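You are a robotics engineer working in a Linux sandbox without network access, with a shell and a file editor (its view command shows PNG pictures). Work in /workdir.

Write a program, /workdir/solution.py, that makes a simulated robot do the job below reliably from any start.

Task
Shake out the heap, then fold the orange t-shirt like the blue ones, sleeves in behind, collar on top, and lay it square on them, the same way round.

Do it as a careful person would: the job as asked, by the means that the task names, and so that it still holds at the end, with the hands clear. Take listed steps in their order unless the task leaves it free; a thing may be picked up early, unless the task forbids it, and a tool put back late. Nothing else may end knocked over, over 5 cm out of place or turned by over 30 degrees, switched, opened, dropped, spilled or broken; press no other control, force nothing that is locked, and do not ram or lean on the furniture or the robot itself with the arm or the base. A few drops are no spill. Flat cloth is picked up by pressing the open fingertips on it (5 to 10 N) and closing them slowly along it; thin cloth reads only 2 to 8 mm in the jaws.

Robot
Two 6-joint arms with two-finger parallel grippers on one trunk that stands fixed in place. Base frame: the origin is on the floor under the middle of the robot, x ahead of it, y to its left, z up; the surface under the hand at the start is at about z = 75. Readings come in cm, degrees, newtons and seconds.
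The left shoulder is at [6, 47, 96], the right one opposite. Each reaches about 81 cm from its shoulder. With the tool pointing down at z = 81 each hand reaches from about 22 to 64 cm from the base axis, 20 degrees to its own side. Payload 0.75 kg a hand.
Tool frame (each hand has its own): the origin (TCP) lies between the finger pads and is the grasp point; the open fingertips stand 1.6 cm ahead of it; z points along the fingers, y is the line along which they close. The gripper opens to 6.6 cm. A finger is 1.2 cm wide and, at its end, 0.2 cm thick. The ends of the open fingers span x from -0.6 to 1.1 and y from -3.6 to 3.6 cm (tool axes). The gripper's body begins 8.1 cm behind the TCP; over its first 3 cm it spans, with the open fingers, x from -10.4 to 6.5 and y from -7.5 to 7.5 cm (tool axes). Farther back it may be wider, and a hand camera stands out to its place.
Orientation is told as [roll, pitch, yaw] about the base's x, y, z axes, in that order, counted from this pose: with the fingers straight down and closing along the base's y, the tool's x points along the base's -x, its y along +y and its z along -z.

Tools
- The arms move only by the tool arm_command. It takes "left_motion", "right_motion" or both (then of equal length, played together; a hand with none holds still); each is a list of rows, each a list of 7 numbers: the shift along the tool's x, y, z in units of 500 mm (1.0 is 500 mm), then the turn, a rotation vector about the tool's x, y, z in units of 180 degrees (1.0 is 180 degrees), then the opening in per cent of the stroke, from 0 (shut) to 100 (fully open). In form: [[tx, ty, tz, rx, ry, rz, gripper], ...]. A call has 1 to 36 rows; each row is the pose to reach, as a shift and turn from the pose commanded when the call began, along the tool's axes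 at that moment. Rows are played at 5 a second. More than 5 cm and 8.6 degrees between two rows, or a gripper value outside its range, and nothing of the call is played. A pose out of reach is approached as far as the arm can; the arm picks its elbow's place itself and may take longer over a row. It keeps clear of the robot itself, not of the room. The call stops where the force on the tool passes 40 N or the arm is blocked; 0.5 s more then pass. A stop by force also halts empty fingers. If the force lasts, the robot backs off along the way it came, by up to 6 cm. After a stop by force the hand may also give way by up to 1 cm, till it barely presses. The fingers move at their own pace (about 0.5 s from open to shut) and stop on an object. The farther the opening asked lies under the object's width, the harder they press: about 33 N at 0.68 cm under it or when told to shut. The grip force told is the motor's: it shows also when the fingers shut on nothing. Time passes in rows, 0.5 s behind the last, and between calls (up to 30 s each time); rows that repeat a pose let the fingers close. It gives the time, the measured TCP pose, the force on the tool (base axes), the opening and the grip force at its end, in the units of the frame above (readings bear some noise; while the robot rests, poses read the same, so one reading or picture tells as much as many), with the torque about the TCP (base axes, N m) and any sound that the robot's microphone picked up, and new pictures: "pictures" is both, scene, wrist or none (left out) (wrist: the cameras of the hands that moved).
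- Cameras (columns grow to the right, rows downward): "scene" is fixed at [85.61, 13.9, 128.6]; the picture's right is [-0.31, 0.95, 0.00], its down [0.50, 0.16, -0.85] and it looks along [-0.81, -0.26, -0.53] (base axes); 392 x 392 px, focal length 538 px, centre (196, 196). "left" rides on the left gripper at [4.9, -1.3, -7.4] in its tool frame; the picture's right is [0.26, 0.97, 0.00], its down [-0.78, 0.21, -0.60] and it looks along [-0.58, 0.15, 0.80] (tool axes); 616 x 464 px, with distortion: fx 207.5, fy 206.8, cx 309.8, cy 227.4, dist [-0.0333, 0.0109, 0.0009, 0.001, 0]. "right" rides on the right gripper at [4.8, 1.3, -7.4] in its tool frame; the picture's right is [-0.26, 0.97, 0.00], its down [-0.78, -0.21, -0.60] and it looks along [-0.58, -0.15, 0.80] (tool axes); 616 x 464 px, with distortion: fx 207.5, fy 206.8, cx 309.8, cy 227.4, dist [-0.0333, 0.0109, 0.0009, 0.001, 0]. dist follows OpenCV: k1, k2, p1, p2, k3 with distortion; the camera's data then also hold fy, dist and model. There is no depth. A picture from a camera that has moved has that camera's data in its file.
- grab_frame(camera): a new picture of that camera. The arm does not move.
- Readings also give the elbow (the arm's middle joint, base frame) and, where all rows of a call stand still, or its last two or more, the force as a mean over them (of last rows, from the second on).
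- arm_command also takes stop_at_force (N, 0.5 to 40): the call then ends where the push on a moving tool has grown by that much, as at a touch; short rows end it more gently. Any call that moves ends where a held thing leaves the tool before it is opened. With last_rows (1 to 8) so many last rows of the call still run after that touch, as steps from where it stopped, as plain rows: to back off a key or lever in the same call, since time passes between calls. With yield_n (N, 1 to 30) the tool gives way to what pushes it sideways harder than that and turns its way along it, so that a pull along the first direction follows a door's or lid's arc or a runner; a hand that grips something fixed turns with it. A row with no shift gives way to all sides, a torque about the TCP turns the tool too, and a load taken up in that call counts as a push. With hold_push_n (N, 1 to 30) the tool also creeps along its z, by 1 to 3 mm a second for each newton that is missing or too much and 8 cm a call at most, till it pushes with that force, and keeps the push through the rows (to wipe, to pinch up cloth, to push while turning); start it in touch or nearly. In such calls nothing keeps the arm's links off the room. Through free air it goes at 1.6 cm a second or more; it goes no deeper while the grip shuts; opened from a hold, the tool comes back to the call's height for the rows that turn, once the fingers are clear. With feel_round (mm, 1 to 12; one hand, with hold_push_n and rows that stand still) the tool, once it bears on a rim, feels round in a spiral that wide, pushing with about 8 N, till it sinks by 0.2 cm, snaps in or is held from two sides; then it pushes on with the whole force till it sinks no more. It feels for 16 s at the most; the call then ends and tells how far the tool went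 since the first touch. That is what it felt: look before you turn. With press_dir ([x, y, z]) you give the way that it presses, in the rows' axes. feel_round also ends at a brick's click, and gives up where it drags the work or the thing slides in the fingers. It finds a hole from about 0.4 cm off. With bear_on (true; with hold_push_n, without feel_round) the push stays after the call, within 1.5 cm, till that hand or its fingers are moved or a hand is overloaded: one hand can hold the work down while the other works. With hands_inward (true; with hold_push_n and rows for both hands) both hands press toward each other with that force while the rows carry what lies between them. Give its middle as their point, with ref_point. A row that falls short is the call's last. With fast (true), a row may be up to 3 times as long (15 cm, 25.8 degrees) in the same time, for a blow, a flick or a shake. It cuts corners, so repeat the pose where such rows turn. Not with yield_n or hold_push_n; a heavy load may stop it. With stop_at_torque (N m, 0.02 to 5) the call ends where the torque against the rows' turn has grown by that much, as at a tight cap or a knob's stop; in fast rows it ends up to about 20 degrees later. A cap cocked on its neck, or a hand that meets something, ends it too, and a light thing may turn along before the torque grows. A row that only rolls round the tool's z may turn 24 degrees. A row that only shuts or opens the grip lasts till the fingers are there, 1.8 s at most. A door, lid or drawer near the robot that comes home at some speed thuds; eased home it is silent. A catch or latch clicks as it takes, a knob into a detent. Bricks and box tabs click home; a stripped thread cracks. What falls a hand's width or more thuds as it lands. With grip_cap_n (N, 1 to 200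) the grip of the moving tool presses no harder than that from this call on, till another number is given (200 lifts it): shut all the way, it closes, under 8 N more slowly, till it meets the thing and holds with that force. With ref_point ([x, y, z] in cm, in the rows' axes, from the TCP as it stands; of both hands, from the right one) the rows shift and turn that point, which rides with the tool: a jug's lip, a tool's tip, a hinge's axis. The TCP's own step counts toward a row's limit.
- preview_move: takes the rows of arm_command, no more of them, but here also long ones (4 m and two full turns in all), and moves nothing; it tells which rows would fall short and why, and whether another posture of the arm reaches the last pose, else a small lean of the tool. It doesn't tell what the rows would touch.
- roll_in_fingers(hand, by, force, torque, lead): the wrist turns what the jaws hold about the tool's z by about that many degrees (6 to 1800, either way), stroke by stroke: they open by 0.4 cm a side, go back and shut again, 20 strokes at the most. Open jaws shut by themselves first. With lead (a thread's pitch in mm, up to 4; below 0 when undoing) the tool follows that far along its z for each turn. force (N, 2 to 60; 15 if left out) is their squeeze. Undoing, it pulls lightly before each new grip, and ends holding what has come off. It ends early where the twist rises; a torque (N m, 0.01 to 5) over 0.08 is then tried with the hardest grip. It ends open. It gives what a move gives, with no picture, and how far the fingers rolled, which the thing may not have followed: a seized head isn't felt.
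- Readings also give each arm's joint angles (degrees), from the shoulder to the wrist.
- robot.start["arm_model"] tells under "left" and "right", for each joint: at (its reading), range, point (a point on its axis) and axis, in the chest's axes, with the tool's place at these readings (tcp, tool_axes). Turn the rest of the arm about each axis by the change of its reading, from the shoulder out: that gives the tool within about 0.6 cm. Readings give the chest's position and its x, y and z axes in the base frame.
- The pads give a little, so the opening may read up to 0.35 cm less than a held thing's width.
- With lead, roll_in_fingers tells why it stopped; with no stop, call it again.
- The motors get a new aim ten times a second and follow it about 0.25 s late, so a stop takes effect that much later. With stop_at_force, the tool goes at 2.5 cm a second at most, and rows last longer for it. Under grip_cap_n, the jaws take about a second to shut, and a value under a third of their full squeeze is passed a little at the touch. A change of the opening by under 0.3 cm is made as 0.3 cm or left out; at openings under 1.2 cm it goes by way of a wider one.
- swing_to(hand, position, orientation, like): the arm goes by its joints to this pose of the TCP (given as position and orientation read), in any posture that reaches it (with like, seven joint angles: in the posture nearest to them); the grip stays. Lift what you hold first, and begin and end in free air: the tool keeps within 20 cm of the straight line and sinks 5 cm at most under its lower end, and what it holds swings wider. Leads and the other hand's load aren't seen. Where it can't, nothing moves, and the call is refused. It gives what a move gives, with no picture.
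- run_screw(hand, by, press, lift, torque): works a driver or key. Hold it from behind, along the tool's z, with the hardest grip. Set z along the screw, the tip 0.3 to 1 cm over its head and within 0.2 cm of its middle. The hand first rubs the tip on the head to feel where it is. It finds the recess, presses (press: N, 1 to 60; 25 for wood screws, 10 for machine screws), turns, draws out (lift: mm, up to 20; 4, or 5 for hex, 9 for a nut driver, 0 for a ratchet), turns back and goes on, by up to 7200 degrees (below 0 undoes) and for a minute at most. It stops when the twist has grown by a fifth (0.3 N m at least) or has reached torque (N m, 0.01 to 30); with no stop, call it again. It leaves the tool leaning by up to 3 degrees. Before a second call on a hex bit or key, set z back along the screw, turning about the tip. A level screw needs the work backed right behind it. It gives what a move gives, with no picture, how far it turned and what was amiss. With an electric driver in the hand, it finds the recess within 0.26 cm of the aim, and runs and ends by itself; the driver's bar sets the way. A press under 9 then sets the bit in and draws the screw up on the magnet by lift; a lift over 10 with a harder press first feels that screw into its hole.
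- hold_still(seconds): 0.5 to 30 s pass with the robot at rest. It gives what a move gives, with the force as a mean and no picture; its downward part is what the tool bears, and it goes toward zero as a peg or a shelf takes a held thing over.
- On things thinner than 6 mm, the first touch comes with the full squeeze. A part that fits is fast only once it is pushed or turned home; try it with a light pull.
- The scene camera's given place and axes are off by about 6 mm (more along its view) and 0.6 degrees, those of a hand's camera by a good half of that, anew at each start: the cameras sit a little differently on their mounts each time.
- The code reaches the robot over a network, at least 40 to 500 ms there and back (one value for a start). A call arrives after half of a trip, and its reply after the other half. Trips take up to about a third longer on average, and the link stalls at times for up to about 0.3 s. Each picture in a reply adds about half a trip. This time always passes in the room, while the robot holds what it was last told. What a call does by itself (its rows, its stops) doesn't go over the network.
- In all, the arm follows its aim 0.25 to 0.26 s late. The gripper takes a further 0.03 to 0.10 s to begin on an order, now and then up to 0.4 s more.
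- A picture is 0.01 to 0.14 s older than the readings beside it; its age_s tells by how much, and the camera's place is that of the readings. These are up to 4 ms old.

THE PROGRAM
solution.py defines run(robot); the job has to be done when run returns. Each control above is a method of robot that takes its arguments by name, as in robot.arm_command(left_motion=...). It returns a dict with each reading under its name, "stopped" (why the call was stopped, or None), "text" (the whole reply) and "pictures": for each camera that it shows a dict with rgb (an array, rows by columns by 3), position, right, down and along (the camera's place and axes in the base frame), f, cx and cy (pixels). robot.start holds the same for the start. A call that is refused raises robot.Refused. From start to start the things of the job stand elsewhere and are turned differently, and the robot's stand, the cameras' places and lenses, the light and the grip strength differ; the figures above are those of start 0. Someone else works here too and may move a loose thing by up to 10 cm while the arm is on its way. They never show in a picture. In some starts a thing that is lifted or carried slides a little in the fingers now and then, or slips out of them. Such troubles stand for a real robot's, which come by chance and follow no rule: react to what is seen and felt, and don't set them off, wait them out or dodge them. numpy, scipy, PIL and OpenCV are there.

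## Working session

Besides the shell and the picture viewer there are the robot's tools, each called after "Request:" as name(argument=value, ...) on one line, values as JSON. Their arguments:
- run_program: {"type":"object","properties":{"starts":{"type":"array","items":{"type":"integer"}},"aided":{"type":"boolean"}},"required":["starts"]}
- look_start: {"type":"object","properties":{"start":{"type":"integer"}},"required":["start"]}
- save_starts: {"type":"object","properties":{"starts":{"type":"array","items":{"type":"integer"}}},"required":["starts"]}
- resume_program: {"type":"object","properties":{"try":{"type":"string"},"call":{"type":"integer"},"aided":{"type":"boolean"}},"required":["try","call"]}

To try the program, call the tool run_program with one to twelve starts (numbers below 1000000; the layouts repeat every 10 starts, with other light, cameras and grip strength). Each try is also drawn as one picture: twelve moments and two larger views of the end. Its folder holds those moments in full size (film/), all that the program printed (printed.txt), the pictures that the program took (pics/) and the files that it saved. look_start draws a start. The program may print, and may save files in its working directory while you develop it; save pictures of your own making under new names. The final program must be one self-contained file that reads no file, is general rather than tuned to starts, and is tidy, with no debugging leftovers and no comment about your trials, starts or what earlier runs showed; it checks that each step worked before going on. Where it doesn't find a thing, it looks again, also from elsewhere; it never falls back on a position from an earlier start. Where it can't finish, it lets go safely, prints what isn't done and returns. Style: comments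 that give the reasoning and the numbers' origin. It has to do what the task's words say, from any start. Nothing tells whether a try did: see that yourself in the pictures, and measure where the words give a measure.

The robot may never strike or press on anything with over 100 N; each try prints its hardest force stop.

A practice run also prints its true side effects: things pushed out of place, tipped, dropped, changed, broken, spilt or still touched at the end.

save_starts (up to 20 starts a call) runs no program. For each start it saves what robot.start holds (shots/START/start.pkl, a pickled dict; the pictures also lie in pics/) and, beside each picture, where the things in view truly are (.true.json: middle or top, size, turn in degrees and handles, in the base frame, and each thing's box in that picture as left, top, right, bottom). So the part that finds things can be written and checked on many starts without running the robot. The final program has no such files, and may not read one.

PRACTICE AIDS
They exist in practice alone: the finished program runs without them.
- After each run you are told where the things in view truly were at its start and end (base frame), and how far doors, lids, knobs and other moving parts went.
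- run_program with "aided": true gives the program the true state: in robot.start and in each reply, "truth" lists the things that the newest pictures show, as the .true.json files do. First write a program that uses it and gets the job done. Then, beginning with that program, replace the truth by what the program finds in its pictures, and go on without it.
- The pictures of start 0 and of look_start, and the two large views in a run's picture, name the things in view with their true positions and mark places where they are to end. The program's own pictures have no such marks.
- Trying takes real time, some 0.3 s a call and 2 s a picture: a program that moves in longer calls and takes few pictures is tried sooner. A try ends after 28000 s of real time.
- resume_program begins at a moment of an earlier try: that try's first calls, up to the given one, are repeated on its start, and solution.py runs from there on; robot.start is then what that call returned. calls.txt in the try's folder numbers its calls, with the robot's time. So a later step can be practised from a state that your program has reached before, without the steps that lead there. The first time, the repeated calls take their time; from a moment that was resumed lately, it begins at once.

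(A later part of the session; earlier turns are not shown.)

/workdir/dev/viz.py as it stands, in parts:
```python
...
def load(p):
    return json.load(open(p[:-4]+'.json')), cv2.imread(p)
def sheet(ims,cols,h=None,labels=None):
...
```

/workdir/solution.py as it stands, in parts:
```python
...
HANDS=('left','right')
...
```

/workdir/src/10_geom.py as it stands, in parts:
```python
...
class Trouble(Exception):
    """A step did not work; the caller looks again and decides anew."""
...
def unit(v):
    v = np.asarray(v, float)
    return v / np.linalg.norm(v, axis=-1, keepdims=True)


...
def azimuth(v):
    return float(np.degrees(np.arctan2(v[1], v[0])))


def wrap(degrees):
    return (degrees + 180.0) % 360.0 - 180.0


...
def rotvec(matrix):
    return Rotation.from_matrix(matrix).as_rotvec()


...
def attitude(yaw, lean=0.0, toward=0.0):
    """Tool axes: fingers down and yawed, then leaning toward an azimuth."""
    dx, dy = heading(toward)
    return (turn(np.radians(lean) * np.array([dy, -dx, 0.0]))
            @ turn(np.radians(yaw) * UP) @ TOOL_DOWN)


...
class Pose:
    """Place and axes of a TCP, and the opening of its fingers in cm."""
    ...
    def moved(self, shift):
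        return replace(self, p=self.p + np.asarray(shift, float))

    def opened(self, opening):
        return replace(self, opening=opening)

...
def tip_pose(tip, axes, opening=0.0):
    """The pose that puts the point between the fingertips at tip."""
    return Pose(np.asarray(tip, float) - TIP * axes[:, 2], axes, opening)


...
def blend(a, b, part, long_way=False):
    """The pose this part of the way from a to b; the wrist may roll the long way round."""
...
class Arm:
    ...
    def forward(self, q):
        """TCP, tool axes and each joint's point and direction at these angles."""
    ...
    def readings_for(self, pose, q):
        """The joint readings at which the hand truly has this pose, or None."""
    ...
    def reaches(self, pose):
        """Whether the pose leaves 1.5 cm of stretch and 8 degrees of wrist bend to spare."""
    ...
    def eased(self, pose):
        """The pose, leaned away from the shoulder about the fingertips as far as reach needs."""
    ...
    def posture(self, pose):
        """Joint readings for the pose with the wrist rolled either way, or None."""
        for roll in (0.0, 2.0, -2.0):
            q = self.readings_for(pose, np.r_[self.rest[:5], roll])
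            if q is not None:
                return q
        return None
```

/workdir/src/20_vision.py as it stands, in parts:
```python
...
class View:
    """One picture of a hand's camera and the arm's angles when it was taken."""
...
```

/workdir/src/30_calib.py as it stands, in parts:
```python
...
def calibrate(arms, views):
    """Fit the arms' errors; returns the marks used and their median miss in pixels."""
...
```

```bash
cd /workdir; cat dev/common.py dev/viz.py dev/show.py dev/orth.py; cut -c1-220 dev/lib1.py; cat dev/e5.py
```

```text
import glob,pickle,sys,time,os
sys.path.insert(0,'/workdir/dev')
for _f in sorted(glob.glob('/workdir/src/*.py')): exec(compile(open(_f).read(),_f,'exec'))
from viz import sheet, grid as gridlines
np.set_printoptions(precision=2,suppress=True,linewidth=200)
ST0=pickle.load(open('/workdir/shots/0/start.pkl','rb'))
def new_arms(): return {h:Arm(ST0['arm_model'][h],np.array([0,0,96.]),np.eye(3)) for h in HANDS}
def rundir(r):
    if r=='-': return sorted(glob.glob('/workdir/runs/*'))[-1]
    return sorted(glob.glob('/workdir/runs/%s*'%r))[0]
import cv2, numpy as np, json, pickle, glob, os
def project(cam,P):
    P=np.asarray(P,float); d=P-np.asarray(cam['position'])
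    x=d@np.asarray(cam['right']); y=d@np.asarray(cam['down']); z=d@np.asarray(cam['along'])
    z=np.where(z<0.1,np.nan,z); x=x/z; y=y/z
    if 'dist' in cam:
        k1,k2,p1,p2,k3=cam['dist']; r2=x*x+y*y
        x=np.where(r2>4.5,np.nan,x)
        k=1+k1*r2+k2*r2*r2
        x,y=x*k+2*p1*x*y+p2*(r2+2*x*x), y*k+p1*(r2+2*y*y)+2*p2*x*y
    return np.stack([cam['f']*x+cam['cx'],cam.get('fy',cam['f'])*y+cam['cy']],-1)
def ortho(cam,img,z=75,xr=(10,85),yr=(-65,55),s=8):
    xs=np.arange(xr[1],xr[0],-1/s); ys=np.arange(yr[1],yr[0],-1/s)
    X,Y=np.meshgrid(xs,ys,indexing='ij')
    uv=np.nan_to_num(project(cam,np.stack([X,Y,np.full_like(X,z)],-1)),nan=-10).astype(np.float32)
    return cv2.remap(img,uv[...,0],uv[...,1],cv2.INTER_CUBIC)
def grid(o,xr=(10,85),yr=(-65,55),s=8,step=10):
    o=o.copy()
    for x in range(int(np.ceil(xr[0]/step))*step,int(xr[1])+1,step):
        r=int((xr[1]-x)*s); cv2.line(o,(0,r),(o.shape[1],r),(200,200,200),1); cv2.putText(o,str(x),(2,r-2),0,0.4,(255,255,255),1)
    for y in range(int(np.ceil(yr[0]/step))*step,int(yr[1])+1,step):
        c=int((yr[1]-y)*s); cv2.line(o,(c,0),(c,o.shape[0]),(200,200,200),1); cv2.putText(o,str(y),(c+2,12),0,0.4,(255,255,255),1)
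    return o
def load(p):
    return json.load(open(p[:-4]+'.json')), cv2.imread(p)
def sheet(ims,cols,h=None,labels=None):
    ims=[cv2.cvtColor(i,cv2.COLOR_GRAY2BGR) if i.ndim==2 else i for i in ims]
    if h: ims=[cv2.resize(i,(int(i.shape[1]*h/i.shape[0]),h),interpolation=cv2.INTER_AREA) for i in ims]
    H=max(i.shape[0] for i in ims); W=max(i.shape[1] for i in ims)
    rows=(len(ims)+cols-1)//cols
    o=np.zeros((rows*H,cols*W,3),np.uint8)
    for k,i in enumerate(ims):
        r,c=divmod(k,cols); o[r*H:r*H+i.shape[0],c*W:c*W+i.shape[1]]=i
        if labels: cv2.putText(o,str(labels[k]),(c*W+3,r*H+14),0,0.5,(0,255,255),1)
    return o
import sys; sys.path.insert(0,'/workdir/dev')
from viz import *
run=sys.argv[1] if len(sys.argv)>1 and sys.argv[1]!='-' else sorted(glob.glob('/workdir/runs/*'))[-1]
if not os.path.exists(run): run=glob.glob('/workdir/runs/%s*'%run)[0]
log=pickle.load(open(run+'/log.pkl','rb'))
sel=eval('list(range(len(log)))[%s]'%sys.argv[2]) if len(sys.argv)>2 else range(len(log))
cols=int(sys.argv[3]) if len(sys.argv)>3 else 3
h=int(sys.argv[4]) if len(sys.argv)>4 else None
cv2.imwrite('/workdir/pics/a.png',sheet([log[i]['pic']['rgb'][...,::-1] for i in sel],cols,h=h,labels=['%d %s %s'%(i,log[i]['cam'],log[i]['tag']) for i in sel]))
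print(run,len(log))
import sys; sys.path.insert(0,'/workdir/dev')
from viz import *
run=sys.argv[1] if sys.argv[1]!='-' else sorted(glob.glob('/workdir/runs/*'))[-1]
if not os.path.exists(run): run=glob.glob('/workdir/runs/%s*'%run)[0]
log=pickle.load(open(run+'/log.pkl','rb'))
sel=eval(sys.argv[2]); cols=int(sys.argv[3]); s=float(sys.argv[4]) if len(sys.argv)>4 else 10
xr,yr,z=eval(sys.argv[5]) if len(sys.argv)>5 else ((18,66),(-30,26),75.4)
ims=[]
for i in sel:
    l=log[i]; o=grid(ortho(l['pic'],np.ascontiguousarray(l['pic']['rgb'][...,::-1]),z,xr,yr,s),xr,yr,s)
    for t in l['truth'] or []:
        if 'orange' in t['name'] and 'own_corners' in t:
            for p in t['own_corners']+[t['neck']]: cv2.circle(o,(int((yr[1]-p[1])*s),int((xr[1]-p[0])*s)),3,(255,0,0),-1)
    ims.append(o)
cv2.imwrite('/workdir/pics/a.png',sheet(ims,cols,labels=['%d %s %s'%(i,log[i]['cam'],log[i]['tag']) for i in sel]))
import numpy as np, cv2, pickle, time
from scipy.spatial.transform import Rotation as Rot, Slerp
R0=np.diag([-1.,1.,-1.])
def rpy(r=0,p=0,y=0): return Rot.from_euler('xyz',[r,p,y],degrees=True).as_matrix()@R0
def to_rpy(R): return Rot.from_matrix(R@R0.T).as_euler('xyz',degrees=True)
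def lean(yaw,tilt=0,toward=0):
    """tool yawed by yaw, fingers leaning by tilt toward the azimuth toward"""
    a=np.radians(toward)
    return Rot.from_rotvec(np.radians(tilt)*np.array([np.sin(a),-np.cos(a),0])).as_matrix()@rpy(0,0,yaw)
HANDS=('left','right')
A=np.array
class Kin:
    """Six-joint arm from arm_model (product of exponentials)."""
    def __init__(s,m,chest,axes):
        use=[i for i,a in enumerate(m['axis']) if np.linalg.norm(a)>0.5]
        s.use=use
        A=np.array(axes,float).T
        s.q0=np.radians(np.array(m['at'])[use]); s.lim=np.radians(np.array(m['range'])[use])
        s.pt=np.array(m['point'])[use]@A.T+chest; s.ax=np.array(m['axis'])[use]@A.T
        s.ax/=np.linalg.norm(s.ax,axis=1)[:,None]
        s.p0=A@np.array(m['tcp'])+chest; s.R0=Rot.from_matrix(A@np.array(m['tool_axes']).T).as_matrix()
    def fk(s,q):
        R=np.eye(3); t=np.zeros(3); pts=[]; axs=[]
        for i in range(6):
            pts.append(R@s.pt[i]+t); axs.append(R@s.ax[i])
            Ri=cv2.Rodrigues(s.ax[i]*(q[i]-s.q0[i]))[0]
            t=t+R@(s.pt[i]-Ri@s.pt[i]); R=R@Ri
        return R@s.p0+t,R@s.R0,np.array(pts),np.array(axs)
    def ik(s,p,R,q,margin=0.03):
        q=np.array(q,float)
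        for it in range(60):
            pp,RR,pts,axs=s.fk(q)
            e=np.r_[p-pp,20*cv2.Rodrigues(R@RR.T)[0].ravel()]
            if np.linalg.norm(e)<0.02: return q
            J=np.vstack([np.cross(axs,pp-pts).T,20*axs.T])
            d=J.T@np.linalg.solve(J@J.T+0.3*np.eye(6),e)
            q=np.clip(q+d*min(1,0.4/np.abs(d).max()),s.lim[:,0]+margin,s.lim[:,1]-margin)
        return None
import glob
class Bot:
    def __init__(s,robot,model=None):
        s.r=robot; s.last=robot.start; s.log=[]; s.n=0; s.truth=None
        s.cmd={}
        m=robot.start.get('arm_model') or MODEL
        s.kin={h:Kin(m[h],A([0,0,96.]),np.eye(3)) for h in HANDS}
        for h in HANDS:
            w=s.last[h+'_gripper_width']
            s.cmd[h]=[s.pos(h),s.rot(h),100 if w>6.4 else (0 if w<1.2 else 100*w/6.6)]
    def pos(s,h): return np.array(s.last[h+'_position'],float)
    def rot(s,h): return rpy(*s.last[h+'_orientation'])
    def q(s,h): return np.radians(A(s.last[h+'_joint angles'])[s.kin[h].use])
    def shirt(s):
        for t in s.truth or []:
            if 'orange' in t.get('name',''): return t
    def note(s,tag):
        L=s.last
        print(tag,'t',L['t'],'stop',L['stopped'])
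        for h in HANDS:
            print('  ',h[0],'p',L[h+'_position'],'cmd',np.round(s.cmd[h][0],2),'o',L[h+'_orientation'],'cmd',np.round(to_rpy(s.cmd[h][1]),1),'F',L[h+'_force'],'w',L[h+'_gripper_width'])
    def rows(s,h,path):
        p0,Rc,_=s.cmd[h]
        return [[*(Rc.T@(p-p0)/50),*(Rot.from_matrix(Rc.T@R).as_rotvec()/np.pi),float(np.clip(g,0,100))] for p,R,g in path]
    def play(s,paths,pictures='none',**kw):
        n=len(next(iter(paths.values())))
        for h,path in paths.items():
            q=s.q(h)
            for p,R,g in path:
                q=s.kin[h].ik(p,R,q)
                if q is None: s.save(); raise RuntimeError('unreachable %s %s %s'%(h,p.round(1),to_rpy(R).round()))
        for i in range(0,n,36):
            a={h+'_motion':[[float(v) for v in r] for r in s.rows(h,p[i:i+36])] for h,p in paths.items()}
            s.last=s.r.arm_command(**a,pictures=pictures if i+36>=n else 'none',**kw)
            for h,p in paths.items(): s.cmd[h]=list(p[i:i+36][-1])
            ex=[l for l in s.last['text'].split('\n') if not l.startswith(('left_','right_','t:','chest','left joints allow','right joints allow'))]
            if ex: print('  TEXT',ex)
            if s.last['stopped'] or 'out of reach' in s.last['text'] or 'hold_push_n' in kw:
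                for h in paths: s.cmd[h][0]=s.pos(h); s.cmd[h][1]=s.rot(h)
                break
        return s.last
    def seg(s,a,b,n):
        sl=Slerp([0,1],Rot.from_matrix([a[1],b[1]]))
        return [(a[0]+(b[0]-a[0])*t,sl(t).as_matrix(),a[2]+(b[2]-a[2])*t) for t in np.arange(1,n+1)/n]
    def go(s,step=4.0,turn=8.0,hold=0,n=1,pictures='none',opts={},**tg):
        ways={}
        for h,t in tg.items():
            t=t if isinstance(t,list) else [t]
            cur=s.cmd[h]; w=[cur]
            for q in t:
                q=tuple(q)+(None,)*(3-len(q))
                cur=(np.array(q[0],float) if q[0] is not None else cur[0],q[1] if q[1] is not None else cur[1],q[2] if q[2] is not None else cur[2]); w.append(cur)
            ways[h]=w
        paths={h:[] for h in ways}
        for k in range(len(next(iter(ways.values())))-1):
            m=max(max(np.linalg.norm(w[k+1][0]-w[k][0])/step,np.degrees(Rot.from_matrix(w[k][1].T@w[k+1][1]).magnitude())/turn) for w in ways.values())
            m=max(n,int(np.ceil(m)))
            for h,w in ways.items(): paths[h]+=s.seg(w[k],w[k+1],m)
        for h in paths: paths[h]+=[paths[h][-1]]*hold
        return s.play(paths,pictures,**opts)
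    def snap(s,cam,tag=''):
        r=s.r.grab_frame(camera=cam)
        p=r['pictures'][cam]
        s.truth=r.get('truth')
        if s.shirt(): t=s.shirt(); print('  T',tag,'c',t['centre'],'top',t['top_z'],t['own_corners'],'neck',t.get('neck'),'open',t['lies_open'])
        s.log.append(dict(tag=tag,cam=cam,pic=p,truth=r.get('truth'),read={k:v for k,v in s.last.items() if k not in('pictures','truth','arm_model')}))
        return p
    def save(s): pickle.dump(s.log,open('log.pkl','wb'))
MODEL= {'left': {'at': [44.42, 22.82, 0.0, 74.96, 0.0, 83.57, 44.22], 'range': [[-175.0, 175.0], [-104.0, 70.0], [0.0, 0.0], [2.0, 178.0], [-175.0, 175.0], [-105.0, 126.0], [-175.0, 175.0]], 'point': [[6.0, 47.0, -4.8], 
POSES=[(30,-20,108,0,0,0),(30,-16,108,0,10,30),(40,-15,100,0,0,0),(40,-15,100,45,10,45),(36,-18,100,90,30,90),(45,-20,102,135,10,45),(45,-20,100,185,10,45),
(45,-20,92,90,0,0),(32,-5,95,45,25,45),(30,-10,88,0,10,60),(48,-12,88,0,15,40),(45,-25,100,-45,10,0),(42,-25,102,-90,10,0),(38,-40,100,0,0,0),(30,-25,112,30,15,30),(30,-20,108,0,0,0)]
def run(robot):
    import io,contextlib
    b=Bot(robot); t0=time.time()
    for h in HANDS: b.cmd[h][1]=rpy()
    with contextlib.redirect_stdout(io.StringIO()):
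        b.snap('scene')
        for h,sg in (('right',1),('left',-1)):
            o='left' if h=='right' else 'right'
            b.go(**{o:([30,sg*38,105],lean(0),0)})
            for x,y,z,yaw,t,tw in POSES:
                try: b.go(**{h:([x,sg*y,z],lean(sg*yaw,t,sg*tw),0)},hold=2)
                except RuntimeError as e: continue
                b.snap(h,'cal')
    b.save()
    print('real',time.time()-t0,len(b.log))
```

View /workdir/start0/pics/000_scene.png

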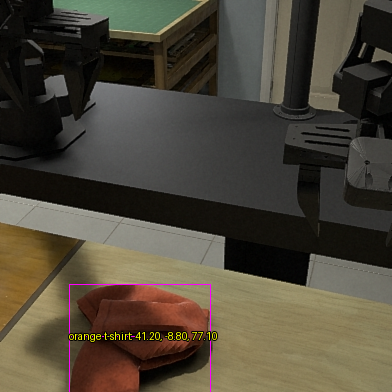

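View /workdir/runs/006_start0/film.png

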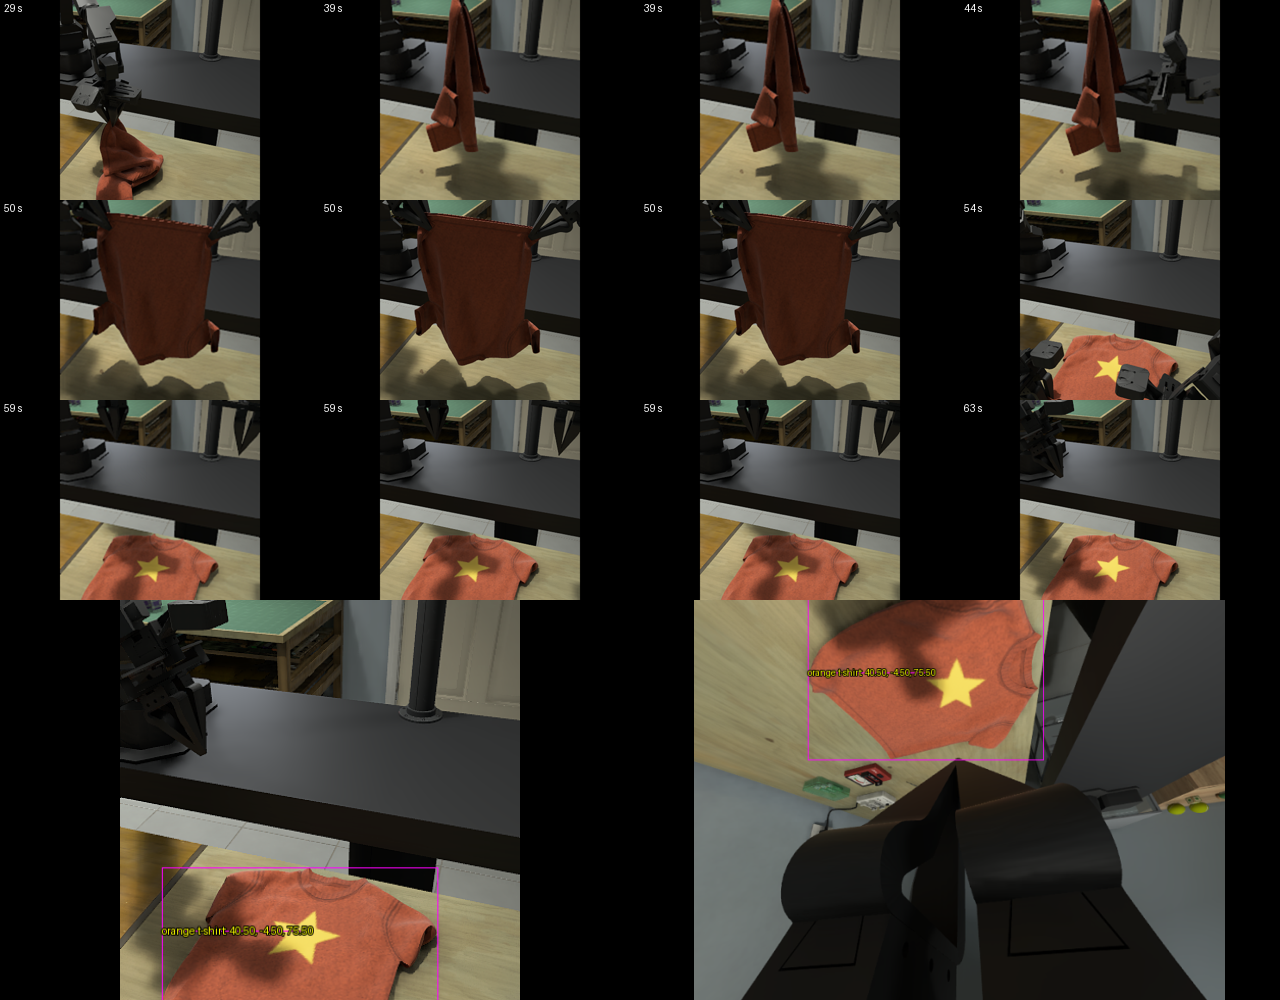

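```bash
cd /workdir; cat dev/e4.py; cat dev/e3.py; cat runs/006_start0/calls.txt | cut -c1-160; cat shots/0/pics/*scene*.true.json | head -c 3000
```

```text
def both(b,x,z,half,yc=-3,tilt=45,g=0):
    return dict(left=([x,yc+half,z],lean(-90,tilt,-90),g),right=([x,yc-half,z],lean(90,tilt,90),g))
def way(b,pts,**k):
    w=[both(b,*p) for p in pts]
    return b.go(left=[i['left'] for i in w],right=[i['right'] for i in w],**k)
def run(robot):
    b=Bot(robot); t0=time.time()
    way(b,[(38,113,10.5)],hold=1); b.note('wide'); b.snap('scene','wide')
    way(b,[(27,113,10.5),(27,105,10.5),(40,88,10.5,-3,35),(55,78.5,10.5,-3,30)],step=4,hold=1); b.note('laid'); b.snap('scene','laid')
    b.go(left=(None,None,100),right=(None,None,100))
    way(b,[(55,84,15,-3,30,100)])
    b.go(left=([30,12,108],lean(0,10,-30),0),right=([30,-16,108],lean(0,10,30),0),hold=1)
    b.snap('left','flat'); b.snap('right','flat'); b.snap('scene','flat')
    b.go(left=([30,25,108],lean(0,10,-30),0),right=([36,-18,100],lean(90,30,90),0),hold=1)
    b.snap('right','flat')
    b.save()
    print('real',time.time()-t0)
def run(robot):
    b=Bot(robot); t0=time.time()
    b.go(left=[([40,28,95],lean(-90,45,-90),100),([38,25,97],lean(-90,80,-90),100)],right=[([35,-8,116],lean(100,25,50)),([35,-8,116],lean(195,25,50))],hold=4)
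    b.snap('scene','turned'); b.snap('left','turned')
    B=A(b.shirt()['own_corners'][1]); 
    R=lean(-90,80,-90)
    b.go(left=(B+[0,8,1.5],R,100),hold=2); b.snap('left','near'); 
    B=A(b.shirt()['own_corners'][1]); e=b.cmd['left'][0]-b.pos('left')
    b.go(left=(B+[0,-1,1.0]+e,R,100),step=3,hold=1); b.snap('left','at'); 
    b.go(left=(None,None,0)); b.note('shut')
    b.go(left=([38,8,112],lean(-90,45,-90),0),right=([38,-9,112],lean(90,45,90),0),step=3,hold=2); b.note('spread')
    b.snap('scene','spread'); b.snap('left','spread')
    b.save()
    print('real',time.time()-t0)
1 1.8 s arm_command
2 1.8 s grab_frame
3 3.4 s arm_command
4 3.5 s grab_frame
5 6.8 s arm_command
6 6.9 s grab_frame
7 10.1 s arm_command
8 10.1 s grab_frame
9 15.7 s arm_command
10 15.8 s grab_frame
11 17.4 s arm_command
12 19.1 s arm_command
13 19.2 s grab_frame
14 27.2 s arm_command
15 27.2 s grab_frame
16 28.8 s arm_command
17 28.9 s grab_frame
18 32.6 s arm_command
19 39.0 s arm_command
20 39.1 s grab_frame
21 39.2 s grab_frame
22 41.2 s arm_command
23 41.2 s grab_frame
24 42.8 s arm_command
25 42.9 s grab_frame
26 44.2 s arm_command
27 48.2 s arm_command
28 48.3 s grab_frame
29 48.3 s grab_frame
30 49.5 s arm_command
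31 49.6 s grab_frame
32 53.6 s arm_command
33 53.6 s grab_frame
34 55.0 s arm_command
35 56.0 s arm_command
36 59.1 s arm_command
37 59.2 s grab_frame
38 59.3 s grab_frame
39 59.3 s grab_frame
40 62.5 s arm_command
41 62.6 s grab_frame
{"time_s": 0.0, "things": [{"name": "orange t-shirt", "centre": [41.2, -8.8, 77.1], "corners": [[53.7, -12.0, 75.4], [40.9, -0.6, 77.7], [33.1, -2.1, 76.0], [37.7, -19.8, 76.4]], "top_z": 81.2, "own_corners": [[38.5, -18.5, 75.2], [42.6, -15.2, 77.1], [52.8, -12.7, 75.3], [34.2, -1.7, 75.1]], "lies_open": 0.27, "neck": [50.3, -8.3, 75.8], "box": [69, 284, 210, 392]}, {"name": "screwdriver", "centre": [59.2, 26.3, 75.8], "size": [13.4, 1.9, 1.6], "yaw": -70.0, "tilt": 0, "foot_top_z": [75.0, 76.6]}, {"name": "test button", "centre": [65.0, 12.0, 77.0], "moves": "slides", "axis": [0.0, 0.0, -1.0], "now": -0.0, "shut_open": [0.0, 0.3]}, {"name": "folded blue t-shirt", "centre": [42.1, -44.4, 78.0], "size": [16.3, 17.8, 2.0], "yaw": -102.0, "tilt": 0, "foot_top_z": [77.0, 79.0]}, {"name": "battery tester", "centre": [69.0, 12.0, 76.5], "size": [7.4, 10.5, 3.1], "yaw": -90.0, "tilt": 0, "foot_top_z": [75.0, 78.1]}, {"name": "folded blue t-shirt", "centre": [41.6, -46.0, 76.0], "size": [16.3, 17.8, 2.0], "yaw": -105.0, "tilt": 0, "foot_top_z": [74.8, 77.2]}, {"name": "charger switch", "centre": [75.0, 29.4, 77.9], "moves": "slides", "axis": [0.0, -1.0, 0.0], "now": 0.0, "shut_open": [0.0, 1.4]}, {"name": "duster", "centre": [59.0, 48.0, 75.3], "corners": [[67.6, 41.5, 75.1], [65.4, 56.3, 75.1], [50.4, 54.5, 75.1], [52.8, 39.6, 75.1]], "top_z": 76.5, "own_corners": [[50.4, 54.5, 75.1], [50.4, 53.9, 75.3], [50.8, 54.0, 75.4], [51.2, 54.3, 75.6]], "lies_open": 0.27}]}
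```

```bash
cd /workdir; cat > src/40_body.py <<'EOF'


# ---------------------------------------------------------------- moving

class Body:
    """Both arms. Moves are planned in true places and sent in the readings' terms."""

    def __init__(self, robot):
        self.robot, self.reply = robot, robot.start
        self.arms = {hand: Arm(self.reply["arm_model"][hand], self.reply["chest position"],
                               self.reply["chest axes"]) for hand in HANDS}
        self.opening = {hand: self.width(hand) for hand in HANDS}

    def width(self, hand):
        return self.reply[hand + "_gripper_width"]

    def angles(self, hand):
        return np.radians(self.reply[hand + "_joint angles"])[self.arms[hand].joints]

    def pose(self, hand):
        """Where the hand truly is, with the opening that it was last told."""
        arm, q = self.arms[hand], self.angles(hand)
        p, axes = arm.forward(q + arm.errors[:6])[:2]
        return Pose(p + arm.errors[12:], axes, self.opening[hand])

    def rows(self, hand, way, counts, long_way):
        """Readings (place, axes, opening) along a way; None if a joint would pass its limit."""
        arm, q = self.arms[hand], self.angles(hand)
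        result = []
        for leg, (a, b, count) in enumerate(zip(way, way[1:], counts)):
            for part in np.arange(1, count + 1) / count:
                pose = arm.eased(blend(a, b, part, long_way and leg == 0))
                q = arm.readings_for(pose, q)
                if q is None:
                    return None
                result.append((*arm.forward(q)[:2], pose.opening))
        return result

    def plan(self, ways, step, fast):
        """Rows of equal number for the hands, each within the limits of one row."""
        ways = {hand: [self.pose(hand), *way] for hand, way in ways.items()}
        most = 3 if fast else 1
        long_way = {}
        for hand, way in ways.items():
            legs = [12] * (len(way) - 1)
            long_way[hand] = self.rows(hand, way, legs, False) is None
            if long_way[hand] and self.rows(hand, way, legs, True) is None:
                raise Trouble(f"the {hand} hand cannot reach {np.round(way[-1].tip)}")
        counts = np.ones(len(way) - 1, int)
        while True:
            rows = {hand: self.rows(hand, way, counts, long_way[hand]) for hand, way in ways.items()}
            if None in rows.values():
                raise Trouble("a joint would pass its limit on the way")
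            size = np.zeros(counts.sum())
            for hand, poses in rows.items():
                start = self.arms[hand].forward(self.angles(hand))
                for i, (a, b) in enumerate(zip([start, *poses], poses)):
                    size[i] = max(size[i], np.linalg.norm(b[0] - a[0]) / step,
                                  np.degrees(np.linalg.norm(rotvec(a[1].T @ b[1]))) / (8.4 * most))
            worst = np.maximum.reduceat(size, np.cumsum(counts) - counts)
            if worst.max() <= 1:
                return rows
            if counts.max() > 80:
                raise Trouble("the way has a jump in it")
            counts = np.maximum(counts, np.ceil(counts * np.minimum(worst, 6))).astype(int)

    def play(self, rows, **options):
        """Send rows that are given from the present pose; a call takes 36 at the most."""
        origin = {hand: self.arms[hand].forward(self.angles(hand)) for hand in rows}
        for first in range(0, len(next(iter(rows.values()))), 36):
            motions = {}
            for hand, poses in rows.items():
                p0, axes0 = origin[hand][:2]
                batch = poses[first:first + 36]
                motions[hand + "_motion"] = [
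                    np.r_[axes0.T @ (p - p0) / 50, rotvec(axes0.T @ axes) / np.pi,
                          np.clip(100 * opening / STROKE, 0, 100)].tolist()
                    for p, axes, opening in batch]
                origin[hand], self.opening[hand] = batch[-1], batch[-1][2]
            self.reply = self.robot.arm_command(**motions, pictures="none", **options)
            if self.reply["stopped"] or "out of reach" in self.reply["text"]:
                raise Trouble(f"a move was cut short ({self.reply['stopped'] or 'out of reach'})")

    def move(self, ways, step=4.8, rest=0, fast=False):
        """Take the hands through their poses together, step cm to a row of 0.2 s.

        Each move starts from the measured pose, so it also makes up for the
        sag and lag that the last one left.
        """
        rows = self.plan(ways, step, fast)
        self.play({hand: poses + poses[-1:] * rest for hand, poses in rows.items()},
                  **({"fast": True} if fast else {}))

    def grip(self, openings, **options):
        """Keep the hands where they are and run their fingers through these openings."""
        self.play({hand: [(*self.arms[hand].forward(self.angles(hand))[:2], o) for o in steps]
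                   for hand, steps in openings.items()}, **options)

    def view(self, hand):
        picture = self.robot.grab_frame(camera=hand)["pictures"][hand]
        return View(picture, self.arms[hand], self.angles(hand))
EOF
cat > dev/hook.py <<'EOF'


# ======== development hooks (never part of the final file) ========
import pickle, time, os, sys
np.set_printoptions(precision=2, suppress=True, linewidth=200)
class Spy:
    def __init__(s, robot):
        s.r = robot; s.Refused = robot.Refused; s.log = []; s.calls = []; s.tag = ''; s.truth = robot.start.get('truth')
        s.start = dict(robot.start); s.resumed = 'arm_model' not in robot.start; s.t0 = time.time(); s.verbose = False
        s.last = s.start; s.body = None
        if s.resumed:
            s.start['arm_model'] = pickle.load(open('/workdir/shots/0/start.pkl', 'rb'))['arm_model']
            s.start['chest position'] = [0, 0.01, 96.]; s.start['chest axes'] = np.eye(3).tolist()
    def _keep(s, name, kw, r):
        slim = {k: v for k, v in r.items() if k not in ('pictures', 'truth', 'arm_model')}
        s.calls.append(dict(name=name, kw=kw, reply=slim, tag=s.tag))
        if 'left_position' in r: s.last = r
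        if r.get('truth') is not None: s.truth = r['truth']
        for cam, p in (r.get('pictures') or {}).items():
            s.log.append(dict(tag=s.tag, cam=cam, pic=p, truth=r.get('truth'), call=len(s.calls), read={k: v for k, v in s.last.items() if k not in ('pictures', 'truth', 'arm_model')}))
        ex = [l for l in r['text'].split('\n') if l.strip() and not l.startswith(('left_', 'right_', 't:', 'chest', 'left joints allow', 'right joints allow'))]
        if ex and name != 'grab_frame': print('  TEXT', len(s.calls), ex)
        return r
    def __getattr__(s, name):
        f = getattr(s.r, name)
        return lambda **kw: s._keep(name, kw, f(**kw))
    def shirt(s):
        for t in s.truth or []:
            if 'orange' in t.get('name', ''): return t
    def note(s, tag, hands=HANDS):
        b = s.body; L = s.last
        print('%s #%d t %.1f' % (tag, len(s.calls), L['t']), *['| %s tip %s F %s w %.2f' % (h[0], b.pose(h).tip, np.array(L[h + '_force']), b.width(h)) for h in hands])
    def snap(s, cam, tag=''):
        s.tag = tag
        v = s.grab_frame(camera=cam) if cam == 'scene' else s.body.view(cam)
        t = s.shirt()
        if t and s.log[-1]['truth'] and t in s.log[-1]['truth']: print('  T', len(s.log) - 1, tag, 'c', t['centre'], 'top', t['top_z'], t.get('own_corners'), 'neck', t.get('neck'), 'open', t.get('lies_open'))
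        return v
    def save(s):
        pickle.dump(s.log, open('log.pkl', 'wb')); pickle.dump(s.calls, open('calls.pkl', 'wb'))
        if s.body: pickle.dump({h: a.errors for h, a in s.body.arms.items()}, open('cal.pkl', 'wb'))
        print('real %.0f s, robot %.1f s, %d calls, %d pictures' % (time.time() - s.t0, s.last['t'], len(s.calls), len(s.log)))
def dev_body(robot, cal=None, shut=()):
    s = Spy(robot); b = s.body = Body(s)
    if cal:
        for h, e in pickle.load(open(cal, 'rb')).items(): b.arms[h].errors = e
    for h in HANDS:
        if b.width(h) < 1.0: b.opening[h] = 0.0
    return s, b
def run(robot):
    s, b = dev_body(robot, CAL)
    try: experiment(s, b)
    finally: s.save()
EOF
cat > dev/mk.sh <<'EOF'
#!/bin/bash
# mk.sh experiment.py : build solution.py for an experiment
cd /workdir; cat src/*.py dev/hook.py "$@" > solution.py; python -c "import ast;ast.parse(open('/workdir/solution.py').read())"
EOF
chmod +x dev/mk.sh
python - <<'EOF'
import pickle
s=pickle.load(open('/workdir/shots/0/start.pkl','rb'))
print([k for k in s]); print(s['left_joint angles'], s['chest position'], s['chest axes']); print(s['arm_model']['right'])
EOF
cat > dev/x1.py <<'EOF'
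CAL='/workdir/dev/cal_007_start0.pkl'
def experiment(s,b):
    h='left'; H=(h,)
    def P(x,y,z,o,lean=0): return tip_pose(at((x,y),z),attitude(-90,lean,-90),o)
    for k,(x,y,lean,o) in enumerate([(35,18,0,3.0),(45,14,30,3.0),(30,10,15,3.0)]):
        b.move({h:[P(x,y,4,o,lean)]}); s.note('hover',H)
        b.move({h:[P(x,y,1.0,o,lean)]},step=2); s.note('low',H)
        if k==0:
            b.grip({h:[o]*5},hold_push_n=7); s.note('push',H)
            b.grip({h:[o]*2}); s.note('still',H)
            b.grip({h:[1.5,0,0]},hold_push_n=7); s.note('shut',H)
        elif k==1:
            b.grip({h:[o]*5+[1.5,0,0]},hold_push_n=7); s.note('push+shut',H)
        else:
            for z in (0.5,0.0,-0.3,-0.6,-0.9):
                b.move({h:[b.pose(h).moved((0,0,-0.4))]},rest=2); s.note('step',H)
            b.grip({h:[0]},grip_cap_n=30); s.note('capshut',H)
        b.move({h:[P(x,y,4,0,lean)]}); s.note('up',H)
        b.move({h:[P(x,y,4,0,lean)]}); s.note('up2',H)
        b.grip({h:[2.0]}); s.note('open',H)
EOF
dev/mk.sh dev/x1.py
```

```text
['stopped', 'text', 't', 'left_position', 'left_orientation', 'left_force', 'left_torque', 'left_gripper_width', 'left_grip_force', 'left_joint angles', 'left_elbow', 'right_position', 'right_orientation', 'right_force', 'right_torque', 'right_gripper_width', 'right_grip_force', 'right_joint angles', 'right_elbow', 'chest position', 'chest axes', 'pictures', 'arm_model']
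[44.4, 22.8, 0.0, 75.0, 0.0, 83.6, 44.2] [0.0, 0.01, 96.0] [[1.0, -0.0002, 0.0], [0.0002, 1.0, 0.0], [0.0, 0.0, 1.0]]
{'at': [40.98, 9.07, 0.0, 80.44, -0.01, 91.69, 40.75], 'range': [[-175.0, 175.0], [-104.0, 70.0], [0.0, 0.0], [2.0, 178.0], [-175.0, 175.0], [-105.0, 126.0], [-175.0, 175.0]], 'point': [[6.0, -47.0, -4.81], [6.0, -47.0, 0.0], [6.0, -47.0, 0.0], [14.01, -40.04, 28.69], [29.11, -26.93, 28.86], [36.65, -20.37, 28.95], [36.49, -20.51, 18.47]], 'axis': [[0.0, 0.0, 1.0], [-0.6558, 0.7549, 0.0], [0.0, 0.0, 0.0], [-0.6558, 0.7549, 0.0], [0.7549, 0.6558, 0.0087], [-0.6558, 0.7549, -0.0002], [-0.0155, -0.0138, -0.9998]], 'slides': [False, False, False, False, False, False, False], 'tcp': [36.35, -20.65, 8.98], 'tool_axes': [[-0.9999, -0.0032, 0.0148], [-0.0034, 0.9999, -0.0138], [-0.0147, -0.0138, -0.9998]]}
```

Request:
run_program(starts=[0], aided=true)

```text
start 0: the program ran to its end; ended at 30 s after 25 calls; force stops 0; side effects: none; picture: runs/008_start0/film.png
truly, at the start (base frame, cm): orange t-shirt middle [41.2, -8.8, 77.1], its own corners (two of the hem, then the upper outer ends) [[38.5, -18.5, 75.2], [42.6, -15.2, 77.1], [52.8, -12.7, 75.3], [34.2, -1.7, 75.1]], the middle of its top edge [50.3, -8.3, 75.8], 27% lying open; screwdriver middle [59.2, 26.3, 75.8], turned -70.0 degrees; test button middle [65.0, 12.0, 77.0], slid to -0.0 (shut 0.0, open 0.3); folded blue t-shirt middle [42.1, -44.4, 78.0], turned -102.0 degrees; battery tester middle [69.0, 12.0, 76.5], turned -90.0 degrees; folded blue t-shirt middle [41.6, -46.0, 76.0], turned -105.0 degrees; charger switch middle [75.0, 29.4, 77.9], slid to 0.0 (shut 0.0, open 1.4); duster middle [59.0, 48.0, 75.3], its own corners [[50.4, 54.5, 75.1], [50.4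, 53.9, 75.3], [50.8, 54.0, 75.4], [51.2, 54.3, 75.6]], 27% lying open
truly, at the end (base frame, cm): orange t-shirt middle [41.2, -8.8, 77.1], its own corners (two of the hem, then the upper outer ends) [[38.5, -18.5, 75.2], [42.6, -15.2, 77.1], [52.8, -12.7, 75.3], [34.2, -1.7, 75.1]], the middle of its top edge [50.3, -8.3, 75.8], 27% lying open; screwdriver middle [59.2, 26.3, 75.8], turned -70.0 degrees; test button middle [65.0, 12.0, 77.0], slid to -0.0 (shut 0.0, open 0.3); folded blue t-shirt middle [42.1, -44.4, 78.0], turned -102.0 degrees; folded blue t-shirt middle [41.6, -46.0, 76.0], turned -105.0 degrees; battery tester middle [69.0, 12.0, 76.5], turned -90.0 degrees
truly, parts that move: test button slides from 0 (shut) to 3 (open) mm: -0 at the start, -0 to -0 on the way, -0 at the end; charger switch slides from 0 (shut) to 14 (open) mm: 0 at the start, 0 to 0 on the way, 0 at the end; green box lid turns from 0 (shut) to 115 (open) degrees: -0 at the start, -0 to -0 on the way, -0 at the end
hover #1 t 3.0 | l tip [35.61 17.74 79.69] F [1.6 0.6 1.3] w 3.00
low #2 t 3.9 | l tip [34.92 18.03 75.96] F [ 0.2 -0.3  2.5] w 3.00
push #3 t 5.5 | l tip [34.95 18.03 75.07] F [-2.4  3.3 17.2] w 2.94
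still #4 t 6.4 | l tip [34.95 18.03 75.07] F [-2.3  1.8 16.4] w 2.94
shut #5 t 7.8 | l tip [35.06 17.98 75.07] F [ 2.4 -1.1  5.8] w 0.00
up #6 t 8.5 | l tip [34.31 18.58 77.81] F [-0.2 -0.8 -2.8] w 0.00
up2 #7 t 9.3 | l tip [34.64 18.05 78.9 ] F [-0.3  0.4 -3. ] w 0.00
open #8 t 10.2 | l tip [34.75 17.9  79.02] F [-0.4  1.6 -3.7] w 1.99
hover #9 t 11.6 | l tip [45.11 13.83 79.98] F [-4.4  3.3  1.6] w 3.02
low #10 t 12.6 | l tip [44.84 13.76 76.06] F [-4.6  3.3  2.1] w 3.02
push+shut #11 t 15.1 | l tip [45.52 13.63 75.62] F [-8.6  8.3 12.6] w 0.00
up #12 t 15.9 | l tip [44.9  13.68 77.49] F [ 4.4 -2.5 -2.5] w 0.00
up2 #13 t 16.6 | l tip [44.65 13.65 79.  ] F [ 5.5 -3.9 -3.3] w 0.00
open #14 t 17.6 | l tip [44.53 13.72 78.91] F [ 5.2 -2.2 -3.3] w 1.99
hover #15 t 19.4 | l tip [30.36 10.14 79.16] F [ 3.4 -4.7 -2.7] w 3.11
low #16 t 20.4 | l tip [30.43  9.85 76.97] F [ 1.2 -0.2  1.6] w 3.11
step #17 t 21.6 | l tip [30.39  9.87 76.52] F [0.5 0.5 2.1] w 3.11
step #18 t 22.7 | l tip [30.38  9.89 76.11] F [-0.1  0.6  1.9] w 3.11
step #19 t 23.9 | l tip [30.37  9.91 75.62] F [-0.1  0.4  2.2] w 3.11
step #20 t 25.0 | l tip [30.38  9.9  75.28] F [-0.3  0.9  3.9] w 3.11
step #21 t 26.2 | l tip [30.4   9.86 75.29] F [-1.3  5.5 12.6] w 3.13
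capshut #22 t 27.1 | l tip [29.98  9.74 75.32] F [-4.8  5.8 14.8] w 0.00
up #23 t 27.9 | l tip [29.53 10.42 77.4 ] F [-0.2  0.6 -3.4] w 0.00
up2 #24 t 28.7 | l tip [29.94 10.13 78.95] F [-0.8  0.1 -2.8] w 0.00
open #25 t 29.6 | l tip [30.1   9.99 79.15] F [ 2.3 -2.5 -2.2] w 1.99
real 18 s, robot 29.6 s, 25 calls, 0 pictures
```

```bash
cd /workdir; python - <<'EOF'
import sys; sys.path.insert(0,'dev')
from viz import *
ims=[pickle.load(open('shots/%d/start.pkl'%i,'rb'))['pictures']['scene']['rgb'][...,::-1] for i in range(10)]
cv2.imwrite('pics/a.png',sheet(ims,5,h=280,labels=list(range(10))))
EOF
```

```text
(no output)
```

View /workdir/pics/a.png

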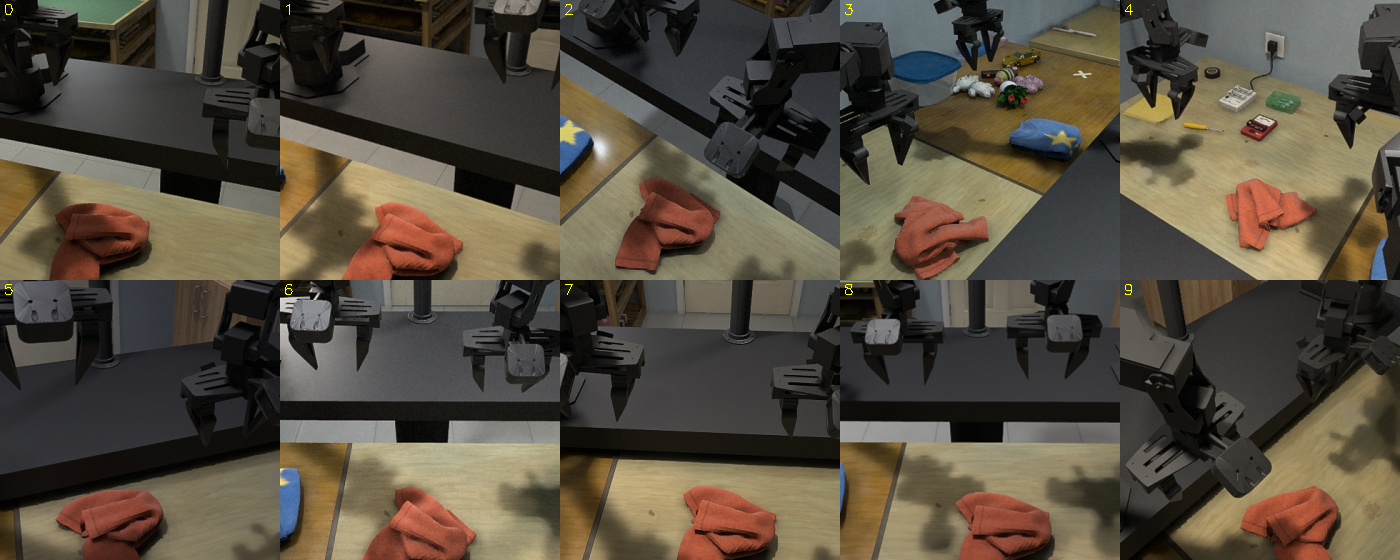

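```bash
cd /workdir; cat > dev/prim.py <<'EOF'

CALIB=[(30,-20,108,0,0,0),(40,-15,100,45,10,45),(36,-18,100,90,30,90),(45,-20,100,185,10,45),(38,-40,100,0,0,0),(30,-25,112,30,15,30)]
def mirrored(h,x,y,z,yaw,lean,toward,o=0.0):
    m=-SIDE[h]
    return Pose(np.array([x,m*y,z],float),attitude(m*yaw,lean,m*toward),o)
def park(h): return mirrored(h,30,-36,108,30,10,30)
def do_calib(s,b):
    views=[]
    for h in ('right','left'):
        b.move({OTHER[h]:[park(OTHER[h])]})
        for c in CALIB:
            b.move({h:[mirrored(h,*c)]},rest=1); s.tag='cal'; views.append(b.view(h))
    print('cal',calibrate([b.arms[h] for h in HANDS],views))
    return views
def pinch_axes(b,h,xy,axis,least=0):
    arm=b.arms[h]; out=azimuth(np.array(xy)-arm.shoulder[:2]); best=None
    for off in (0,15,-15,30,-30,45,-45):
        for yaw in (axis+off+90,axis+off-90):
            for lean in range(least,41,5):
                p=tip_pose(at(xy,0),attitude(yaw,lean,yaw))
                if arm.reaches(p) and arm.reaches(p.moved((0,0,4))):
                    cost=abs(off)+0.5*lean+0.05*abs(wrap(yaw-out))
                    if (best is None or cost<best[0]) and arm.posture(p) is not None: best=(cost,p.axes,wrap(yaw),lean)
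                    break
    if best is None: raise Trouble('no pinch pose %s %s'%(h,xy))
    print('  pinch',h,np.round(xy,1),'yaw %.0f lean %d'%best[2:])
    return best[1]
def pinch(s,b,spots,o=3.5,least=0,push=5,hover=5,snap=True):
    P={h:tip_pose(at(xy,0),pinch_axes(b,h,xy,ax,least),o) for h,(xy,ax) in spots.items()}
    b.move({h:[p.moved((0,0,hover+4)),p.moved((0,0,hover))] for h,p in P.items()})
    b.move({h:[p.moved((0,0,1.3))] for h,p in P.items()},step=2.5)
    b.grip({h:[o]*4 for h in P},hold_push_n=push); s.note('pushed',P)
    b.grip({h:[o*0.6,o*0.3,0] for h in P},hold_push_n=push); s.note('shut',P)
    if snap:
        for h in P: s.snap(h,'shut')
    return {h:p.opened(0.0) for h,p in P.items()}
def inward(h,x,y,z,lean=30,o=0.0):
    a=-90*SIDE[h]
    return tip_pose(at((x,y),z),attitude(a,lean,a),o)
def pair(pts,yc,half,lean=30,o=0.0):
    return {h:[inward(h,x,yc+SIDE[h]*half,z,lean,o) for x,z in pts] for h in HANDS}
def shake(b,hands,d,n=2):
    b.move({h:[b.pose(h).moved(k*np.array(d)) for k in (1,1,0,0)*n] for h in hands},step=14,fast=True,rest=2)
def look(s,b,tag,yc=0):
    b.move({'left':[mirrored('left',30,-16-yc,108,0,10,30)],'right':[mirrored('right',30,-16+yc,108,0,10,30)]},rest=1)
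    return [s.snap(h,tag) for h in HANDS]
def scene(s,tag): s.snap('scene',tag)
EOF
cat > dev/x2.py <<'EOF'
CAL=None
def experiment(s,b):
    do_calib(s,b)
    b.move({'left':[park('left')]})
    s.snap('right','heap'); scene(s,'heap'); t=s.shirt()
    A=np.array(t['own_corners'][0][:2]); d=unit(np.array(t['centre'][:2])-A)
    g=pinch(s,b,{'right':(A+2.2*d,azimuth(d))})
    x=33; y=-8
    b.move({'right':[g['right'].moved((0,0,15)),inward('right',x,y,46,45)]})
    shake(b,['right'],(0,0,-8)); s.note('shaken'); scene(s,'hang')
    b.move({'right':[inward('right',x,y+6,44,45),inward('right',x,y+3,38,45),inward('right',x,y-17,24,30)]},step=3.5,rest=1)
    b.move({'left':[inward('left',x,14,24,20)]}); s.snap('left','tail'); scene(s,'tail')
    t=s.shirt(); C=np.array(t['own_corners']); k=int(np.argmax(C[:,1])); print('tail is corner',k)
    g=pinch(s,b,{'left':(C[k,:2]+[0,-2.2],90)})
    b.move({'left':[g['left'].moved((0,-3,10))]})
    b.move(pair([(x,30)],-5,18,45)); scene(s,'diag'); s.note('diag')
    shake(b,HANDS,(0,0,-8)); scene(s,'diag shaken'); s.note('diag')
    b.move(pair([(25,27),(27,21),(47,3)],-5,18,30),step=4,rest=1); scene(s,'laid')
    b.grip({h:[4.0] for h in HANDS})
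    b.move({h:[b.pose(h).moved((0,SIDE[h]*3,8))] for h in HANDS})
    look(s,b,'laid',-5); scene(s,'laid')
EOF
dev/mk.sh dev/prim.py dev/x2.py
```

```text
(no output)
```

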